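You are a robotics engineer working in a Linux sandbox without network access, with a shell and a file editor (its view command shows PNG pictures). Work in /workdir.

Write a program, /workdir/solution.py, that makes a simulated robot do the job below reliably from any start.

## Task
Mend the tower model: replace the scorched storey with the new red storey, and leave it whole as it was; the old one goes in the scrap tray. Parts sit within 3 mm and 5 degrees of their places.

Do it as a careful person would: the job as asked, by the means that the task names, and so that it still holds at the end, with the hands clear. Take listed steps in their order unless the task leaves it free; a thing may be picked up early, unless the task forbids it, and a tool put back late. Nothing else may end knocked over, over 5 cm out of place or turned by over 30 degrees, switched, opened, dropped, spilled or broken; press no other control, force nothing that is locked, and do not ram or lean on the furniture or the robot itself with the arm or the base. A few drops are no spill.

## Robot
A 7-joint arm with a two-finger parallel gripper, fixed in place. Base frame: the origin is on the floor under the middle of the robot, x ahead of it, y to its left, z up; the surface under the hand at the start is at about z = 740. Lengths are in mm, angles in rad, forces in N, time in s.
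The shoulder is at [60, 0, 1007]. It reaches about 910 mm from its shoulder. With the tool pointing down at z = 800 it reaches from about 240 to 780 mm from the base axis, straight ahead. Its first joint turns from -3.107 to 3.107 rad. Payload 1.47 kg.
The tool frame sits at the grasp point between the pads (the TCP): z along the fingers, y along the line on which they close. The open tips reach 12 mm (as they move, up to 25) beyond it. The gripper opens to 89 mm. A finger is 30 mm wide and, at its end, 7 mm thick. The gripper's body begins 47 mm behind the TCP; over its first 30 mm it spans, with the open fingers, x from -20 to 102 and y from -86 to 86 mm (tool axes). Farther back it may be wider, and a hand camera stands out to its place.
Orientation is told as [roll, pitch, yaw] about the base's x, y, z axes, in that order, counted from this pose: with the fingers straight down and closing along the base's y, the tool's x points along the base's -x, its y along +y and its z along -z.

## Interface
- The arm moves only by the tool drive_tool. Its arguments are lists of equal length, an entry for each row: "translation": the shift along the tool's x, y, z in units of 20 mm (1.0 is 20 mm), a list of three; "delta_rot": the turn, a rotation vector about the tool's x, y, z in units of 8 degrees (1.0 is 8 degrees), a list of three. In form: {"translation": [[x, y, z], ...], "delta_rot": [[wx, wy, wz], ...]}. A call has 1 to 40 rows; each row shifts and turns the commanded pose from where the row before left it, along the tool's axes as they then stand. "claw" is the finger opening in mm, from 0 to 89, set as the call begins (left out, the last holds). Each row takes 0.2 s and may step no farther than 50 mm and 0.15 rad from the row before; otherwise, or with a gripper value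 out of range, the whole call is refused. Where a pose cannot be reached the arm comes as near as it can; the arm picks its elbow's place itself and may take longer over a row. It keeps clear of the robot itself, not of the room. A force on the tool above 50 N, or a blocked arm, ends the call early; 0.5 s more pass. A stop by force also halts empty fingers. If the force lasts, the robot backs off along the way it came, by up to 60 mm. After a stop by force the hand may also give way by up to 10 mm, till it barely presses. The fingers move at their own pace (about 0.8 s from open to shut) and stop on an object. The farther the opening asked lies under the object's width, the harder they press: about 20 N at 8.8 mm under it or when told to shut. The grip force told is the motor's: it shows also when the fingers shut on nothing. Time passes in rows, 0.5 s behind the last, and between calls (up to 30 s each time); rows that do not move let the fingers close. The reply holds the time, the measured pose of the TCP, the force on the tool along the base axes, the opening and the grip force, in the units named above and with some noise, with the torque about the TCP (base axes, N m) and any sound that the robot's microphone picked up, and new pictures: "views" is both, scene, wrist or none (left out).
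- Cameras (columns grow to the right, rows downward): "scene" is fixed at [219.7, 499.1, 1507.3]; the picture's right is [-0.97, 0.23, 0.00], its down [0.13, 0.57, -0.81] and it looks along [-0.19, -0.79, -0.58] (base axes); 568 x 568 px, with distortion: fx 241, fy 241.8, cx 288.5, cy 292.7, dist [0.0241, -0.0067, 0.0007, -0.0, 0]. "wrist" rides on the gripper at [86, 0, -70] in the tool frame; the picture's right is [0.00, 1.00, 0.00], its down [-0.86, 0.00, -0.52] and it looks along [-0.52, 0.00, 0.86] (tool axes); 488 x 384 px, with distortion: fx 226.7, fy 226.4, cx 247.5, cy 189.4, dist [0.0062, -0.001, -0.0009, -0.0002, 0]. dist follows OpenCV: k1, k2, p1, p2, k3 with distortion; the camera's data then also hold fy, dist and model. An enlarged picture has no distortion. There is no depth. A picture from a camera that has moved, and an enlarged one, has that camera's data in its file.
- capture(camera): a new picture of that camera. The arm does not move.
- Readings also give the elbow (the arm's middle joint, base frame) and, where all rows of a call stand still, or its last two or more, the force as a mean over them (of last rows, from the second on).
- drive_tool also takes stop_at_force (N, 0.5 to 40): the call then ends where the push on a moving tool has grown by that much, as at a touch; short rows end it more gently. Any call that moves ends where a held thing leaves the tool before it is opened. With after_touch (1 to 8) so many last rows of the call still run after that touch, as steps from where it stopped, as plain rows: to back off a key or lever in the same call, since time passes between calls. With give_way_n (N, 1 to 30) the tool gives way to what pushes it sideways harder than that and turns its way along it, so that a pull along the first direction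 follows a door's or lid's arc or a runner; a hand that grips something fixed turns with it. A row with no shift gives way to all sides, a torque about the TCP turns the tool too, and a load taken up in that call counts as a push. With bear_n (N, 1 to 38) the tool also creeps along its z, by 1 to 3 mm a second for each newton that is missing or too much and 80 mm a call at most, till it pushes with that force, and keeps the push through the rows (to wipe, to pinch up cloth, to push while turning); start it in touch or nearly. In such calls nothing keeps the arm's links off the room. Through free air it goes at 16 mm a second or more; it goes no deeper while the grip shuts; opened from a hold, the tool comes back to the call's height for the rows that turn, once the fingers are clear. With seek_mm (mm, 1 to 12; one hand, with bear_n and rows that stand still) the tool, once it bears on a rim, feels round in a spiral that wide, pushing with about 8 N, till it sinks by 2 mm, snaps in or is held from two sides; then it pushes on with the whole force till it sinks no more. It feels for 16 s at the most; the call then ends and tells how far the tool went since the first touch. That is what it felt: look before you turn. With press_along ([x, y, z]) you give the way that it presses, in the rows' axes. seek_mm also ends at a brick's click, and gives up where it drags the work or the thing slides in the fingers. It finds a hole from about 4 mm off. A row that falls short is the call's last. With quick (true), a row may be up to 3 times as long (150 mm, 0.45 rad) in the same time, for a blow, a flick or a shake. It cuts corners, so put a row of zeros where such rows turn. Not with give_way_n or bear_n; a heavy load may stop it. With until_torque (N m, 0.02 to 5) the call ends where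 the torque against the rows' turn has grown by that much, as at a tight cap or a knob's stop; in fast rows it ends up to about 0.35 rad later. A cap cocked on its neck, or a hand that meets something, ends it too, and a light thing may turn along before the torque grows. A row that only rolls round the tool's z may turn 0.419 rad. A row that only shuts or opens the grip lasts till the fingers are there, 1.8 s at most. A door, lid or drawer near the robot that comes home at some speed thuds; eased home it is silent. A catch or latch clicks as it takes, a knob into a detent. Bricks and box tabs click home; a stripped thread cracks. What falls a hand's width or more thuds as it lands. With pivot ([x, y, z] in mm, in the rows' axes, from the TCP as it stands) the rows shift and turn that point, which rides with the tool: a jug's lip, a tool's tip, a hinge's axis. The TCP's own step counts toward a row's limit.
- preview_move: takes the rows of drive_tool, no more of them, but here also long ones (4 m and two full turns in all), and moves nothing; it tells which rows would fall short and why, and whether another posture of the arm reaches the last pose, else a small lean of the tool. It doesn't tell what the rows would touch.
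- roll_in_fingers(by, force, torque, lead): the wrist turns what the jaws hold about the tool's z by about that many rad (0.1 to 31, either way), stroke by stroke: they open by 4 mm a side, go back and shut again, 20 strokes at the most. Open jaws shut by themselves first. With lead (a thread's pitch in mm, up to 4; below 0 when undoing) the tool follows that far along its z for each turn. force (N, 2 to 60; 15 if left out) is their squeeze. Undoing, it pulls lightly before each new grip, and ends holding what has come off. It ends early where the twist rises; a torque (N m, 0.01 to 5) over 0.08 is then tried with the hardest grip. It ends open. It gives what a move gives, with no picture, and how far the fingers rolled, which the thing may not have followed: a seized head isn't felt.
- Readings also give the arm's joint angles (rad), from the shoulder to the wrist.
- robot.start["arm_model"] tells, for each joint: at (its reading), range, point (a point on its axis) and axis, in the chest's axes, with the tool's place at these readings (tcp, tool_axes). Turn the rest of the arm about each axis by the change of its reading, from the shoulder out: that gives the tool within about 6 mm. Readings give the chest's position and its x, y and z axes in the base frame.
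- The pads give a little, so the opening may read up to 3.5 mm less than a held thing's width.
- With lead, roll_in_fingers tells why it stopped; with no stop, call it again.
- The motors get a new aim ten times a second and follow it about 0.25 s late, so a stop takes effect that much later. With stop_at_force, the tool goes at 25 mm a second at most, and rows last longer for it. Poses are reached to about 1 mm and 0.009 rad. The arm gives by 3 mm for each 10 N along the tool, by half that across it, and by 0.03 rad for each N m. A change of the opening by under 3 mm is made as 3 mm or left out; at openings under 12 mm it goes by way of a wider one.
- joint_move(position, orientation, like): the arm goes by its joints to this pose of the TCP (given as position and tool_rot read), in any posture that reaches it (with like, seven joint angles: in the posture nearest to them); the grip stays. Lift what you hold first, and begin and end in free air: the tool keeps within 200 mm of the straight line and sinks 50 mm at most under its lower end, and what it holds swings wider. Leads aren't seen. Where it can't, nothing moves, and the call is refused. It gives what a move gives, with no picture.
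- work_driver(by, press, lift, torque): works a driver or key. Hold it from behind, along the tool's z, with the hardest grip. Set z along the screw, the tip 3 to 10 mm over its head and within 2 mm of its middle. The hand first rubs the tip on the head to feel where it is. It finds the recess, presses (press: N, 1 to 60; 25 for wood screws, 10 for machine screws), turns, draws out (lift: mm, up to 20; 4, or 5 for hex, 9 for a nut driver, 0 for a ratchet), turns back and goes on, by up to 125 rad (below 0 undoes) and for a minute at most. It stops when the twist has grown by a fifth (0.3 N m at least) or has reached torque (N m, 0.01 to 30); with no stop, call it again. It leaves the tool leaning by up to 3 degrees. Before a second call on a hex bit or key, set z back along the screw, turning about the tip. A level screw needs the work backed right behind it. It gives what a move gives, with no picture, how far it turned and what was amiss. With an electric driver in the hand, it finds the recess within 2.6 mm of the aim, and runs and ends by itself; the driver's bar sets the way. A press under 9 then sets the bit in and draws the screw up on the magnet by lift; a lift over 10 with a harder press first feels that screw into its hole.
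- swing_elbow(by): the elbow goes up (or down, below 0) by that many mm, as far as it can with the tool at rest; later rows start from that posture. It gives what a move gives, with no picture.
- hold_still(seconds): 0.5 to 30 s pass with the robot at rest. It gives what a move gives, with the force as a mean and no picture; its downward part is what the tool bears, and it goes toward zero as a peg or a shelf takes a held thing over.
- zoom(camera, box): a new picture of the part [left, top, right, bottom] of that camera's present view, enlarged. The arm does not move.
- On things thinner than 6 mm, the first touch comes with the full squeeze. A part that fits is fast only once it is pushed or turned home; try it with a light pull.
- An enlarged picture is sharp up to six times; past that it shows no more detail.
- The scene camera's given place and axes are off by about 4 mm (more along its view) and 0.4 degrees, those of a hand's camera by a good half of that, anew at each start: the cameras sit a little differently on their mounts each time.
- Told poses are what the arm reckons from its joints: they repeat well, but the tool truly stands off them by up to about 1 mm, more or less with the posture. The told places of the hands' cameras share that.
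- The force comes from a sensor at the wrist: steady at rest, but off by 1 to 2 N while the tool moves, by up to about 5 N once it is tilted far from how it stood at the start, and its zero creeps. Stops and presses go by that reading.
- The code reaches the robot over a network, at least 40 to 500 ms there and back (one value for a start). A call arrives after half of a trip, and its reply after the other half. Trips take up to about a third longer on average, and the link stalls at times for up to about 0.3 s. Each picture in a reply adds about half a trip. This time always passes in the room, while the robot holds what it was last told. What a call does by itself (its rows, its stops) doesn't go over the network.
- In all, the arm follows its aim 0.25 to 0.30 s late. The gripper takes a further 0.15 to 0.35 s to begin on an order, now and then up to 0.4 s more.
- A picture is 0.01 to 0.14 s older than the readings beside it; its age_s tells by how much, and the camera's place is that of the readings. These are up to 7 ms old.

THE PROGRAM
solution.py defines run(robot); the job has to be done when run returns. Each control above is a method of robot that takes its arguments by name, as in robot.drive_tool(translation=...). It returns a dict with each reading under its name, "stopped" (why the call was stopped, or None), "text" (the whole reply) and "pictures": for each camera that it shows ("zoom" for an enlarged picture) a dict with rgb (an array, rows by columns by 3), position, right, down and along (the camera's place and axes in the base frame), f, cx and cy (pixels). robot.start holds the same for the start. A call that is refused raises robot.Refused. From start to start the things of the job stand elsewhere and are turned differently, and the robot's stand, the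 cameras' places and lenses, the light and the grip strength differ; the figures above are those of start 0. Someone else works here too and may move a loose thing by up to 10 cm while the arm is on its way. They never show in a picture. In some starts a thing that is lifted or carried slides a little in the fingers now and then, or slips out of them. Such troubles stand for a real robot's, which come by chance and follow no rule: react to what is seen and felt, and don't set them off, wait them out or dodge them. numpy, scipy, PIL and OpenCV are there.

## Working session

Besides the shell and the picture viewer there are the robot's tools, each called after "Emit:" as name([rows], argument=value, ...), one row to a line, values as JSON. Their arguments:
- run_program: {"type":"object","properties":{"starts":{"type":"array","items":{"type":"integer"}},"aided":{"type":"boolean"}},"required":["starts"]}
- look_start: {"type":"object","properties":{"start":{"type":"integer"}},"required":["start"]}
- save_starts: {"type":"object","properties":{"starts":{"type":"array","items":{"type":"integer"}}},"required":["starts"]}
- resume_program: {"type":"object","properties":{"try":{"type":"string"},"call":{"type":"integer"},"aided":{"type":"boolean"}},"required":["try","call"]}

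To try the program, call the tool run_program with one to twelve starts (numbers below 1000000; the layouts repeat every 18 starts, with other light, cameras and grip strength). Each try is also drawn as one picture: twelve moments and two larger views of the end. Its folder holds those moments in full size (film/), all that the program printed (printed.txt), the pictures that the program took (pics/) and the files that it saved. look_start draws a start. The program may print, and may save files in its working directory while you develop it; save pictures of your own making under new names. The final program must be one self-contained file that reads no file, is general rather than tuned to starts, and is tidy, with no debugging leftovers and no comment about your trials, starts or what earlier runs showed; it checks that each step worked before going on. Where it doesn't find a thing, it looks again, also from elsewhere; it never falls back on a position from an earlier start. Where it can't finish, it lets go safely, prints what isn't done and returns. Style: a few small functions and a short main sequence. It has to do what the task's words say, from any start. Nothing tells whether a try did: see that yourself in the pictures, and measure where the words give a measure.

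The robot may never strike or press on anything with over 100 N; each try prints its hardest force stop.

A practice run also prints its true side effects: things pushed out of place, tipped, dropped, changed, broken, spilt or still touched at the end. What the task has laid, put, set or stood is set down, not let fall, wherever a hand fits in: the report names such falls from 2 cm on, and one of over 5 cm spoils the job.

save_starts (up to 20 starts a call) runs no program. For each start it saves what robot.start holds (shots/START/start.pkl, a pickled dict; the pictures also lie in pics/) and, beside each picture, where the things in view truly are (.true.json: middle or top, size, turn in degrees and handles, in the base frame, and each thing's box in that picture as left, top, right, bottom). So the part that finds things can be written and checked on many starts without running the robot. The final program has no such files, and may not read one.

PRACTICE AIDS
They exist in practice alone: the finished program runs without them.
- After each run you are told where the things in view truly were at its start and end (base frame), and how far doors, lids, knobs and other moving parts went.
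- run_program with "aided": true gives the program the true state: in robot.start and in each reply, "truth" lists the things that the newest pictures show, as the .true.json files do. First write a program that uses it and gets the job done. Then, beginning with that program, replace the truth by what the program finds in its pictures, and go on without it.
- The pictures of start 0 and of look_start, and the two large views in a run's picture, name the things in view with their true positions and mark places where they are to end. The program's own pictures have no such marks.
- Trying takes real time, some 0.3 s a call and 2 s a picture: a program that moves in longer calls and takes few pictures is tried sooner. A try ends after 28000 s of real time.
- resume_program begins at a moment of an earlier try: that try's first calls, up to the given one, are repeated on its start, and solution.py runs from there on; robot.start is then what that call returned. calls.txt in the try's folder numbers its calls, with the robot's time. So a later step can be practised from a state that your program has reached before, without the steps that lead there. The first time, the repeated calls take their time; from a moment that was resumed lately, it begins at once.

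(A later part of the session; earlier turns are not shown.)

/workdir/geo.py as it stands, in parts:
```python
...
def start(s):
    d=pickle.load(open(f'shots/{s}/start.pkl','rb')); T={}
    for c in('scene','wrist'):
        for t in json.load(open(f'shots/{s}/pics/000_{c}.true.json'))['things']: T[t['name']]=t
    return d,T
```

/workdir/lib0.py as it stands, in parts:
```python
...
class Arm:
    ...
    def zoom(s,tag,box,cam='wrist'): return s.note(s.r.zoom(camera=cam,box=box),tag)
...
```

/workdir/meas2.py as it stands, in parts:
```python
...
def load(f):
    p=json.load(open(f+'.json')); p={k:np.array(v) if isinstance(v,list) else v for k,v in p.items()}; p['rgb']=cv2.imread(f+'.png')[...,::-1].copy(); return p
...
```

View /workdir/pics/a.png

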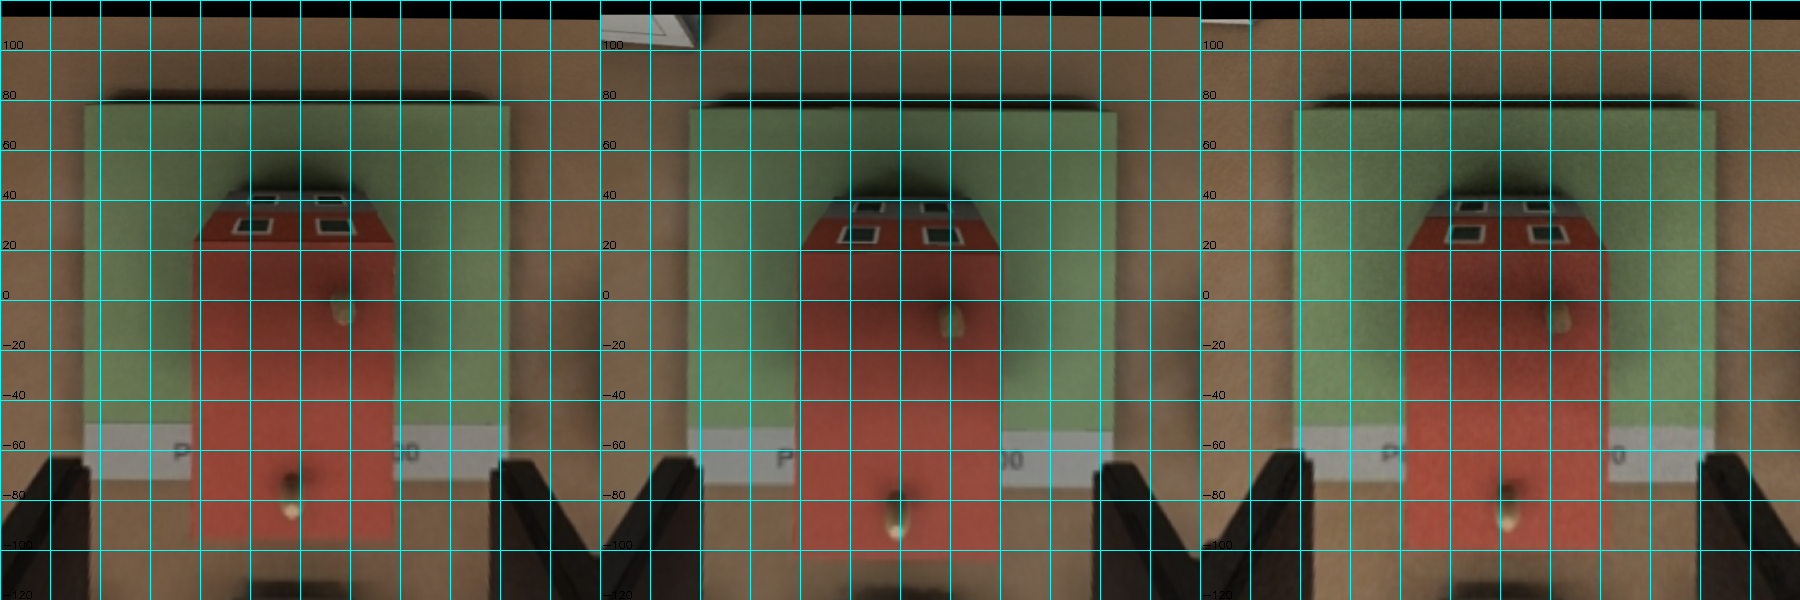

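```bash
mkdir -p /workdir/src && cd /workdir && cat > src/a_geometry.py <<'EOF'
"""Mends the tower model: takes it down to the scorched storey, puts that in the scrap tray,
sets the red storey in its place and builds the rest up again.

Things are modelled as sets of eight-cornered blocks. They are found by colour in the wrist
camera's pictures and measured by fitting their edges to those pictures.
Poses are 4 x 4 matrices, lengths are in mm and angles in rad.
"""
import itertools

import cv2
import numpy as np
from numpy.linalg import inv, norm
from scipy.spatial.transform import Rotation

TABLE_Z = 740.0
SHOULDER = np.array([60.0, 0.0, 1007.0])
STOREY, BOARD, TRAY_FLOOR = 31.0, 16.0, 4.0          # heights
PEGS = ((0.0, -24.0), (12.5, 24.0))
HOVER, LIFT = 60.0, 25.0                             # stand-off of the empty hand, of a held part


class Mishap(Exception):
    """A step went wrong, but may be tried again."""


class Stuck(Exception):
    """The job cannot be finished."""


# ---------------------------------------------------------------- geometry

FACES = np.array([[0, 2, 3, 1], [4, 5, 7, 6], [0, 1, 5, 4], [2, 6, 7, 3], [0, 4, 6, 2], [1, 3, 7, 5]])


def unit(vectors):
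    return vectors / (norm(vectors, axis=-1, keepdims=True) + 1e-12)


def dot(a, b):
    return (a * b).sum(-1)


def pose(shift=(0, 0, 0), turn=(0, 0, 0)):
    frame = np.eye(4)
    frame[:3, :3], frame[:3, 3] = Rotation.from_rotvec(turn).as_matrix(), shift
    return frame


def moved(frame, points):
    return points @ frame[:3, :3].T + frame[:3, 3]


def raised(frame, height):
    return pose((0, 0, height)) @ frame


def step(a, b):
    """Shift and turn that lead from pose a to pose b, in a's axes."""
    change = inv(a) @ b
    return np.r_[change[:3, 3], Rotation.from_matrix(change[:3, :3]).as_rotvec()]


def near(a, b, distance, degrees):
    change = step(a, b)
    return norm(change[:3]) < distance and norm(change[3:]) < np.radians(degrees)


def block(x, y, z, top_x=None, top_y=None):
    """Corners of a block with these spans; its top may have spans of its own."""
    ends = ((x, y, z[0]), (top_x or x, top_y or y, z[1]))
    return np.array([(a, b, c) for xs, ys, c in ends for b in ys for a in xs], float)


def box(middle, size):
    return block(*[(m - s / 2, m + s / 2) for m, s in zip(middle, size)])


def planes(blocks):
    """Outward normals and offsets of the blocks' faces."""
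    quads = blocks[:, FACES]
    normals = unit(np.cross(quads[:, :, 2] - quads[:, :, 0], quads[:, :, 3] - quads[:, :, 1]))
    return normals, dot(normals, quads[:, :, 0])


def clearance(these, those, enough=30.0):
    """Least gap between two sets of blocks, below 0 where they overlap."""
    apart = np.maximum(these.min(1)[:, None] - those.max(1), those.min(1) - these.max(1)[:, None])
    i, j = np.nonzero(apart.max(2) < enough)
    gaps = [apart.max(2)[i, j]]
    for a, b in ((these[i], those[j]), (those[j], these[i])):
        normals, offsets = planes(a)
        gaps.append(((normals @ b.transpose(0, 2, 1)).min(2) - offsets).max(1))
    return np.max(gaps, 0).min(initial=enough)


def hidden(points, eye, blocks):
    """For each point, whether a block stands between it and the eye."""
    normals, offsets = planes(blocks)
    rate = np.tensordot(points - eye, normals, (1, 2))
    crossing = (offsets - normals @ eye) / np.where(rate == 0, 1e-9, rate)
    enter = np.where(rate < 0, crossing, 0).max(2)
    leave = np.where(rate >= 0, crossing, 1).min(2)
    return (np.maximum(enter, 0) < np.minimum(leave, 1)).any(1)


# ---------------------------------------------------------------- models

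class Thing:
    """A rigid thing of painted blocks, the first being its body. Its frame has the origin in
    the middle of its underside, x across it and y from its front to its back."""

    def __init__(self, name, pieces):
        self.name, self.pieces, self.paint = name, pieces, pieces[0][1]
        self.pose, self.missing = None, True
        self.solids = np.array([b for b, _ in pieces if np.ptp(b, axis=0).min() > 1])
        self.corners = np.concatenate([b for b, paint in pieces if paint == self.paint])
        self.size = np.ptp(self.corners, axis=0)
        self.middle = self.corners.min(0) + self.size / 2
        self.edges = [np.array(c) for c in zip(*edge_samples(pieces))]
        self.marks = [np.array(c) for c in zip(*mark_samples(pieces))]

    def blocks(self):
        return moved(self.pose, self.solids)

    def centre(self):
        return moved(self.pose, self.middle)


def faces(corners, least):
    """Corners and normals of a block's faces that are at least so wide."""
    for quad, normal in zip(corners[FACES], planes(corners[None])[0][0]):
        if norm(quad - np.roll(quad, 2, 0) + np.roll(quad, 1, 0) - np.roll(quad, 3, 0), axis=1).min() >= 2 * least:
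            yield quad, normal


def edge_samples(pieces):
    """Points along the faces' rims: place, inward direction, normal, next face's normal, paint."""
    for corners, paint in pieces:
        normals = planes(corners[None])[0][0]
        flat = np.ptp(corners, axis=0).min() < 1
        for quad, normal in faces(corners, 7):
            for a, b in zip(quad, np.roll(quad, -1, 0)):
                inward = unit(np.cross(normal, b - a))
                beyond = -normal if flat else normals[np.argmax(dot(normals, a - corners.mean(0)) * 0
                                                                + np.isclose(normals @ (b - a), 0) * 9
                                                                - normals @ inward)]
                count = int(norm(b - a) / 5)
                for share in (np.arange(count) + 0.5) / count:
                    yield a + share * (b - a), inward, normal, beyond, paint


def mark_samples(pieces):
    """Middles of the faces of pegs, holes, windows and the like: place, normal, paint."""
    for corners, paint in pieces:
        for quad, normal in faces(corners, 3):
            if paint != pieces[0][1]:
                yield quad.mean(0), normal, paint


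def holes():
    return [(box((x, y, 0), (6, 6, 0.2)), 'black') for x, y in PEGS]


def storey(paint, balcony=False, sooty=False):
    pieces = [(block((-27, 27), (-40, 40), (0, STOREY)), paint)] + holes()
    pieces += [(box((x, y, STOREY + 4), (6, 6, 8)), 'wood') for x, y in PEGS]
    if balcony:
        pieces.append((block((-21, 21), (-50, -40), (3, 11)), 'white'))
    if sooty:
        return pieces + [(box((x, 0, 15), (0.2, 6, 6)), 'black') for x in (-27, 27)] + [
            (box((0, y, 15), (6, 0.2, 6)), 'black') for y in (-40, 40)]
    pieces += [(box((x, y, 17.5), (0.2, 8.6, 12.6)), 'black') for x in (-27, 27) for y in (-24, 0, 24)]
    return pieces + [(box((x, y, 17.5), (8.6, 0.2, 12.6)), 'black')
                     for y, row in ((-40, (-16.2, 0, 16.2)), (40, (-13.5, 13.5))) for x in row]


def roof():
    return [(block((-27, 27), (-44, 44), (0, 10)), 'slate'),
            (block((-27, 27), (-44, 44), (10, 40), top_y=(-0.1, 0.1)), 'slate'),
            (block((6, 18), (-21, -11), (26, 44)), 'red')] + holes()


def board():
    return [(block((-85, 85), (-53, 75), (0, BOARD)), 'green'),
            (block((-85, 85), (-75, -53), (0, BOARD)), 'grey')]


def tray():
    walls = [box((x, 0, 14), (4, 130, 28)) for x in (-68, 68)]
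    walls += [box((0, y, 14), (140, 4, 28)) for y in (-63, 63)]
    return [(b, 'slate') for b in [block((-70, 70), (-65, 65), (0, TRAY_FLOOR))] + walls]


def hand_blocks(opening):
    """The hand in the tool frame: palm and fingers first, then what the camera cannot see."""
    half = opening / 2
    tip = np.interp(opening, (0, 30, 54, 70, 89), (25.5, 25.2, 22.5, 18.8, 12.3))
    finger = np.array([
        block((-15, 15), (half, half + 11), (tip - 38, tip), top_y=(half, half + 7)),
        block((-17, 17), (half / 2, half + 45), (-75, tip - 36), top_y=(half, half + 18))])
    return np.array([*finger, *moved(pose(turn=(0, 0, np.pi)), finger),
                     block((-30, 30), (-55, 55), (-150, -44)),
                     block((20, 106), (-20, 20), (-125, -50)),
                     block((-85, -20), (-30, 30), (-190, -110)),
                     block((-58, 58), (-58, 58), (-320, -130))])


EOF
cat > src/b_vision.py <<'EOF'
# ---------------------------------------------------------------- vision

# Colours relative to the table's: log red/green, log blue/green, tolerance, least and most lightness.
PAINTS = {
    'red': (0.50, 0.04, 0.20, -1.6, 0.6),
    'blue': (-0.48, 0.50, 0.17, -1.6, 0.8),
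    'yellow': (-0.02, -0.54, 0.22, -1.4, 0.8),
    'cream': (-0.16, 0.10, 0.08, -0.9, 1.1),
    'white': (-0.21, 0.24, 0.08, -0.6, 1.3),
    'grey': (-0.24, 0.29, 0.13, -1.1, 0.6),
    'slate': (-0.22, 0.27, 0.13, -4.0, -0.15),
    'black': (-0.15, 0.20, 0.45, -4.0, -0.65),
    'green': (-0.38, -0.05, 0.17, -1.4, 0.6),
    'wood': (0.0, 0.02, 0.10, -1.2, 1.0),
}
LOOSE = (10, 10, 10, 0.2, 0.2, 0.2)                  # spreads of a pose: three shifts, three turns
UPRIGHT = (20, 20, 2, 0.002, 0.002, 0.2)


def tint(rgb):
    """Log red/green, log blue/green and lightness."""
    red, green, blue = np.moveaxis(np.log(rgb + 4), -1, 0)
    return np.stack([red - green, blue - green, (red + green + blue) / 3], -1)


def ramp(value):
    return np.clip(0.5 + value, 0, 1)


def camera_pose(picture):
    frame = pose(picture['position'])
    axes = np.transpose([picture['right'], picture['down'], picture['along']])
    frame[:3, :3] = Rotation.from_matrix(axes).as_matrix()
    return frame


class Eye:
    """The wrist camera, with the correction to its told place and the table's colour."""

    def __init__(self, robot, arm):
        self.robot, self.arm = robot, arm
        self.lens = robot.start['pictures']['wrist']
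        self.mount = inv(arm.pose) @ camera_pose(self.lens)
        self.correction = np.eye(4)
        rgb = self.lens['rgb']
        self.table = np.median(tint(rgb[:len(rgb) // 2].astype(float)), axis=(0, 1))

    def look(self, point=None, radius=70.0):
        """An enlarged view of what lies round the point, or else the whole view."""
        size = np.array(self.lens['rgb'].shape[1::-1])
        corner, span = np.zeros(2), size
        if point is not None:
            local = moved(inv(self.arm.pose @ self.mount), point)
            scale = self.lens['f'] / max(local[2], 1)
            span = size * np.clip(2 * radius * scale / size[1], 1 / 6, 1)
            middle = local[:2] * scale + (self.lens['cx'], self.lens['cy'])
            corner = np.clip(middle - span / 2, 0, size - span)
        reply = self.robot.zoom(camera='wrist', box=[int(v) for v in (*corner, *(corner + span))])
        return View(self, reply['pictures']['zoom'])


class View:
    """One picture, with the places of the camera and the hand when it was taken."""

    def __init__(self, eye, picture):
        self.eye, self.told = eye, camera_pose(picture)
        self.f, self.centre = picture['f'], np.array([picture['cx'], picture['cy']])
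        self.rgb = cv2.GaussianBlur(picture['rgb'].astype(np.float32), (0, 0), 0.8)
        self.hand = self.told @ inv(eye.mount)
        self.fingers = moved(self.hand, hand_blocks(eye.arm.opening)[:5])

    def camera(self):
        return self.told @ self.eye.correction

    def pixels(self, points):
        local = moved(inv(self.camera()), points)
        return self.f * local[..., :2] / np.maximum(local[..., 2:], 1e-3) + self.centre

    def rays(self, pixels):
        return unit(np.c_[(pixels - self.centre) / self.f, np.ones(len(pixels))]) @ self.camera()[:3, :3].T

    def colours(self, points):
        """The picture's colours at a table of points."""
        pixels = self.pixels(points).astype(np.float32)
        return cv2.remap(self.rgb, pixels, None, cv2.INTER_LINEAR, borderMode=cv2.BORDER_REPLICATE)

    def shows(self, points, blocks):
        """Whether each point is in the picture and not behind a finger or a block."""
        pixels = self.pixels(points)
        inside = ((pixels > 4) & (pixels < np.array(self.rgb.shape[1::-1]) - 5)).all(1)
        return inside & ~hidden(points, self.camera()[:3, 3], np.concatenate([self.fingers, blocks]))

    def likeness(self, rgb, paints):
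        """How well the colours fit a paint, from 0 to 1; with several paints, one for each row."""
        model = np.array([PAINTS[p] for p in np.atleast_1d(paints)])[:, None]
        seen = tint(rgb) - self.eye.table
        slack = model[..., 2] + 2 / (rgb.mean(-1) + 4) - norm(seen[..., :2] - model[..., :2], axis=-1)
        light = np.minimum(seen[..., 2] - model[..., 3], model[..., 4] - seen[..., 2])
        return ramp(slack / 0.06) * ramp(light / 0.3)


def facing(thing, view, points, normals):
    """Cosines between surface normals and the way to the camera, all in the thing's frame."""
    return dot(normals, unit(moved(inv(thing.pose), view.camera()[:3, 3]) - points))


def visible(thing, view, others, points, normals):
    return (facing(thing, view, points, normals) > 0.15) & view.shows(
        moved(thing.pose, points + 0.5 * normals), np.concatenate([thing.blocks(), others]))


def scan_edges(thing, view, others, reach):
    """Scans the picture across the thing's visible edges, up to reach on either side.
    Gives each scan's point and direction in the thing's frame, whether it crosses an outline,
    and the offsets and strengths of the steps in colour along it."""
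    shown = visible(thing, view, others, thing.edges[0] + 0.7 * thing.edges[1], thing.edges[2])
    if shown.sum() < 12:
        raise Mishap(f'the {thing.name} is out of sight')
    points, inward, normals, beyond, paints = (column[shown] for column in thing.edges)
    to_eye = moved(inv(thing.pose), view.camera()[:3, 3]) - points
    across = unit(np.cross(np.cross(inward, normals), to_eye))
    outline = dot(beyond, unit(to_eye)) < 0.05
    grain = norm(to_eye, axis=1).mean() / view.f
    along = np.arange(-int(reach / grain) - 6, int(reach / grain) + 7) * grain
    rgb = view.colours(moved(thing.pose, points[:, None] + along[:, None] * across[:, None]))
    slope = norm(rgb[:, 2:] - rgb[:, :-2], axis=2) / (rgb[:, 1:-1].mean(2) + 20)
    before, here, after = slope[:, 1:-3], slope[:, 2:-2], slope[:, 3:-1]
    peak = (here > before) & (here >= after)
    offsets = along[3:-3] + peak * grain * (after - before) / (4 * here - 2 * before - 2 * after + 1e-6)
    like = view.likeness(rgb, paints)
    strengths = peak * like[:, :-6] * (1 - 0.7 * outline[:, None] * like[:, 6:]) * here ** 2 / (here ** 2 + 0.01)
    return points, across, outline, offsets, strengths, grain


def solve(scans, prior, so_far, reach):
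    """The change of the unknowns that lays the edges on the steps in colour."""
    change = np.zeros(len(prior))
    for blur in np.geomspace(reach / 2, 0.3, 10):
        matrix, vector = np.diag(prior), -prior * so_far
        for rows, offsets, strengths, grain in scans:
            spread = max(blur, grain)
            votes = strengths * np.exp(-0.5 * ((offsets - (rows @ change)[:, None]) / spread) ** 2)
            weights = 1 / (votes.sum(1) + 0.1) / (2 * spread) ** 2
            matrix = matrix + rows.T @ (rows * (weights * votes.sum(1))[:, None])
            vector = vector + rows.T @ (weights * dot(votes, offsets))
        change = np.linalg.solve(matrix, vector)
    return change


def fit(thing, views, others, reach, spread=LOOSE, camera_spread=(1e-4,) * 6):
    """Refines the thing's pose, and the camera's correction if that is given some spread."""
    eye, first = views[0].eye, thing.pose
    prior = 1 / np.r_[spread, camera_spread] ** 2
    correction = eye.correction
    for span in (reach, reach / 2, 2, 2):
        scans = []
        for view in views:
            points, across, _, *steps = scan_edges(thing, view, others, span)
            to_camera = inv(view.camera()) @ thing.pose
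            seen = across @ to_camera[:3, :3].T
            rows = np.c_[across, np.cross(points, across), -seen, -np.cross(moved(to_camera, points), seen)]
            scans.append((rows, *steps))
        change = solve(scans, prior, np.r_[step(first, thing.pose), step(correction, eye.correction)], span)
        thing.pose = thing.pose @ pose(change[:3], change[3:6])
        if len(views) > 1:
            eye.correction = eye.correction @ pose(change[6:9], change[9:])


def rate(thing, view, others):
    """The share of the thing's outlines that the picture bears out, and the like for its marks."""
    _, _, outline, offsets, strengths, grain = scan_edges(thing, view, others, 2)
    found = (strengths * (abs(offsets) < 0.5 + grain)).max(1) > 0.2
    marks = 0.0
    if thing.marks:
        points, normals, paints = thing.marks
        shown = visible(thing, view, others, points, normals)
        rgb = view.colours(moved(thing.pose, points)[:, None])
        agree = (view.likeness(rgb, paints) - view.likeness(rgb, thing.paint))[shown]
        marks = agree.sum() / (shown.sum() + 1)
    return found[outline].sum() / (outline.sum() + 5), marks


def blobs(view, paint, least):
    """Convex outlines of the patches of this paint that are at least so many pixels wide."""
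    mask = (view.likeness(view.rgb, paint) > 0.5).astype(np.uint8)
    for finger in view.fingers:
        cv2.fillConvexPoly(mask, cv2.convexHull(view.pixels(finger).clip(-1e4, 1e4).astype(np.int32)), 0)
    mask = cv2.morphologyEx(mask, cv2.MORPH_OPEN, np.ones((least, least), np.uint8))
    contours = cv2.findContours(mask, cv2.RETR_EXTERNAL, cv2.CHAIN_APPROX_SIMPLE)[0]
    return [cv2.convexHull(c)[:, 0] for c in sorted(contours, key=cv2.contourArea, reverse=True)]


def match_outline(thing, view, outline, turns, count):
    """Those of the turns, made up to poses, in which the thing's outline fits a patch best."""
    rays = view.rays(outline)
    axis = unit(rays.mean(0))
    frame = Rotation.align_vectors([axis], [(0, 0, 1)])[0].as_matrix()
    angles = np.arange(24) * np.pi / 12
    ways = np.array([np.cos(angles), np.sin(angles)])
    target = ((rays @ frame[:, :2] / (rays @ axis)[:, None]) @ ways).max(0)
    corners = (thing.corners - thing.middle) @ turns.as_matrix().transpose(0, 2, 1) @ frame
    places = np.tile((0.0, 0.0, 300.0), (len(turns), 1))
    for _ in range(4):
        local = corners + places[:, None]
        extent = (local[..., :2] / local[..., 2:] @ ways).max(1)
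        places[:, :2] += (target - extent) @ ways.T / 12 * places[:, 2:]
        places *= extent.mean(1, keepdims=True) / target.mean()
    best = []
    for i in np.argsort(abs(extent - target).mean(1))[:40 * count]:
        guess = pose(view.camera()[:3, 3] + frame @ places[i], turns[i].as_rotvec()) @ pose(-thing.middle)
        if not any((abs(np.diag(inv(other) @ guess)) > 0.97).all() for other in best):
            best.append(guess)
    return best[:count]


def flipped(thing, frame, axis):
    return frame @ pose(thing.middle, np.pi * np.eye(3)[axis]) @ pose(-thing.middle)


def best_fit(thing, view, others, guesses, reach, spread):
    """Fits each guess and keeps the best; gives its ratings."""
    results = [(-9.0, 0.0, 0.0, thing.pose)]
    for thing.pose in guesses:
        try:
            fit(thing, [view], others, reach, spread)
            edges, marks = rate(thing, view, others)
            results.append((edges + marks / 2, edges, marks, thing.pose))
        except Mishap:
            continue
    _, edges, marks, thing.pose = max(results, key=lambda result: result[0])
    return edges, marks


def recognise(thing, view, others, outline, upright):
    """Gives the thing the pose that explains a patch best; tells whether that is convincing."""
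    level = Rotation.from_euler('z', np.arange(0, 360, 5)[:, None], degrees=True)
    if upright:
        eye = view.camera()[:3, 3]
        guesses = match_outline(thing, view, outline, level, 3)
        for guess in guesses:
            ray = moved(guess, thing.middle) - eye
            guess[:3, 3] += ray * (TABLE_Z - guess[2, 3]) / ray[2]
    else:
        lying = Rotation.concatenate([level * side for side in Rotation.create_group('O')])
        guesses = match_outline(thing, view, outline, lying, 4)
        guesses += match_outline(thing, view, outline, Rotation.random(6000, random_state=0), 8)
    spread, axes = (UPRIGHT, (2,)) if upright else (LOOSE, (0, 1, 2))
    guesses += [flipped(thing, guess, 2) for guess in guesses]
    best_fit(thing, view, others, guesses, thing.size.max() / 8, spread)
    twins = [thing.pose] + [flipped(thing, thing.pose, axis) for axis in axes]
    edges, marks = best_fit(thing, view, others, twins, 4, spread)
    return edges > 0.6 and marks >= 0


EOF
python - <<'EOF'
import pickle
for s in range(18):
    d=pickle.load(open(f'/workdir/shots/{s}/start.pkl','rb')); print(s,d['position'],d['joint angles'],d['pictures']['wrist']['rgb'].shape,d['pictures']['wrist']['f'])
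EOF
```

```text
0 [361.9, -288.4, 1153.0] [-0.497, -0.171, -0.23, 1.684, -0.038, 1.623, 2.414] (384, 488, 3) 226.7
1 [341.1, -187.2, 1201.0] [-0.55, -0.368, -0.026, 1.724, -0.01, 1.785, 2.564] (384, 488, 3) 226.7
2 [438.0, -148.7, 1133.0] [-0.799, -0.237, 0.358, 1.796, 0.082, 1.567, 2.69] (384, 488, 3) 226.7
3 [176.4, -324.2, 1215.1] [-1.218, -0.325, -0.005, 1.642, -0.002, 1.824, 1.918] (384, 488, 3) 226.7
4 [60.0, -489.4, 1133.5] [-1.564, 0.07, -0.007, 1.48, 0.0, 1.592, 1.571] (384, 488, 3) 226.7
5 [390.7, -28.1, 1160.0] [-1.398, -0.77, 0.735, 1.866, 0.51, 1.861, 2.477] (384, 488, 3) 226.7
6 [376.1, -202.5, 1148.2] [-0.66, -0.311, 0.072, 1.836, 0.023, 1.616, 2.55] (384, 488, 3) 226.7
7 [105.4, -377.3, 1200.8] [-1.407, -0.234, -0.037, 1.606, -0.009, 1.768, 1.698] (384, 488, 3) 226.7
8 [126.4, -370.8, 1214.5] [-1.363, -0.223, -0.024, 1.553, -0.005, 1.812, 1.754] (384, 488, 3) 226.7
9 [433.3, -152.0, 1134.7] [-0.799, -0.248, 0.346, 1.801, 0.084, 1.573, 2.679] (384, 488, 3) 226.7
10 [421.5, -28.4, 1148.0] [-1.595, -0.827, 0.852, 1.819, 0.621, 1.878, 2.421] (384, 488, 3) 226.7
11 [242.3, -325.6, 1145.2] [-1.065, -0.319, 0.005, 1.852, 0.0, 1.609, 2.08] (384, 488, 3) 226.7
12 [318.3, -35.8, 1203.8] [-1.501, -0.906, 0.552, 1.829, 0.492, 2.084, 2.258] (384, 488, 3) 226.7
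13 [84.4, -382.8, 1220.2] [-1.463, -0.188, -0.037, 1.501, -0.007, 1.831, 1.641] (384, 488, 3) 226.7
14 [92.9, -434.5, 1118.7] [-1.484, -0.131, -0.01, 1.749, -0.002, 1.524, 1.648] (384, 488, 3) 226.7
15 [177.6, -428.9, 1134.5] [-1.258, -0.087, -0.042, 1.658, -0.003, 1.573, 1.838] (384, 488, 3) 226.7
16 [351.6, -196.8, 1172.8] [-0.595, -0.36, 0.002, 1.805, 0.0, 1.698, 2.546] (384, 488, 3) 226.7
17 [381.4, -88.6, 1139.8] [-1.468, -0.735, 0.719, 1.944, 0.468, 1.772, 2.347] (384, 488, 3) 226.7
```

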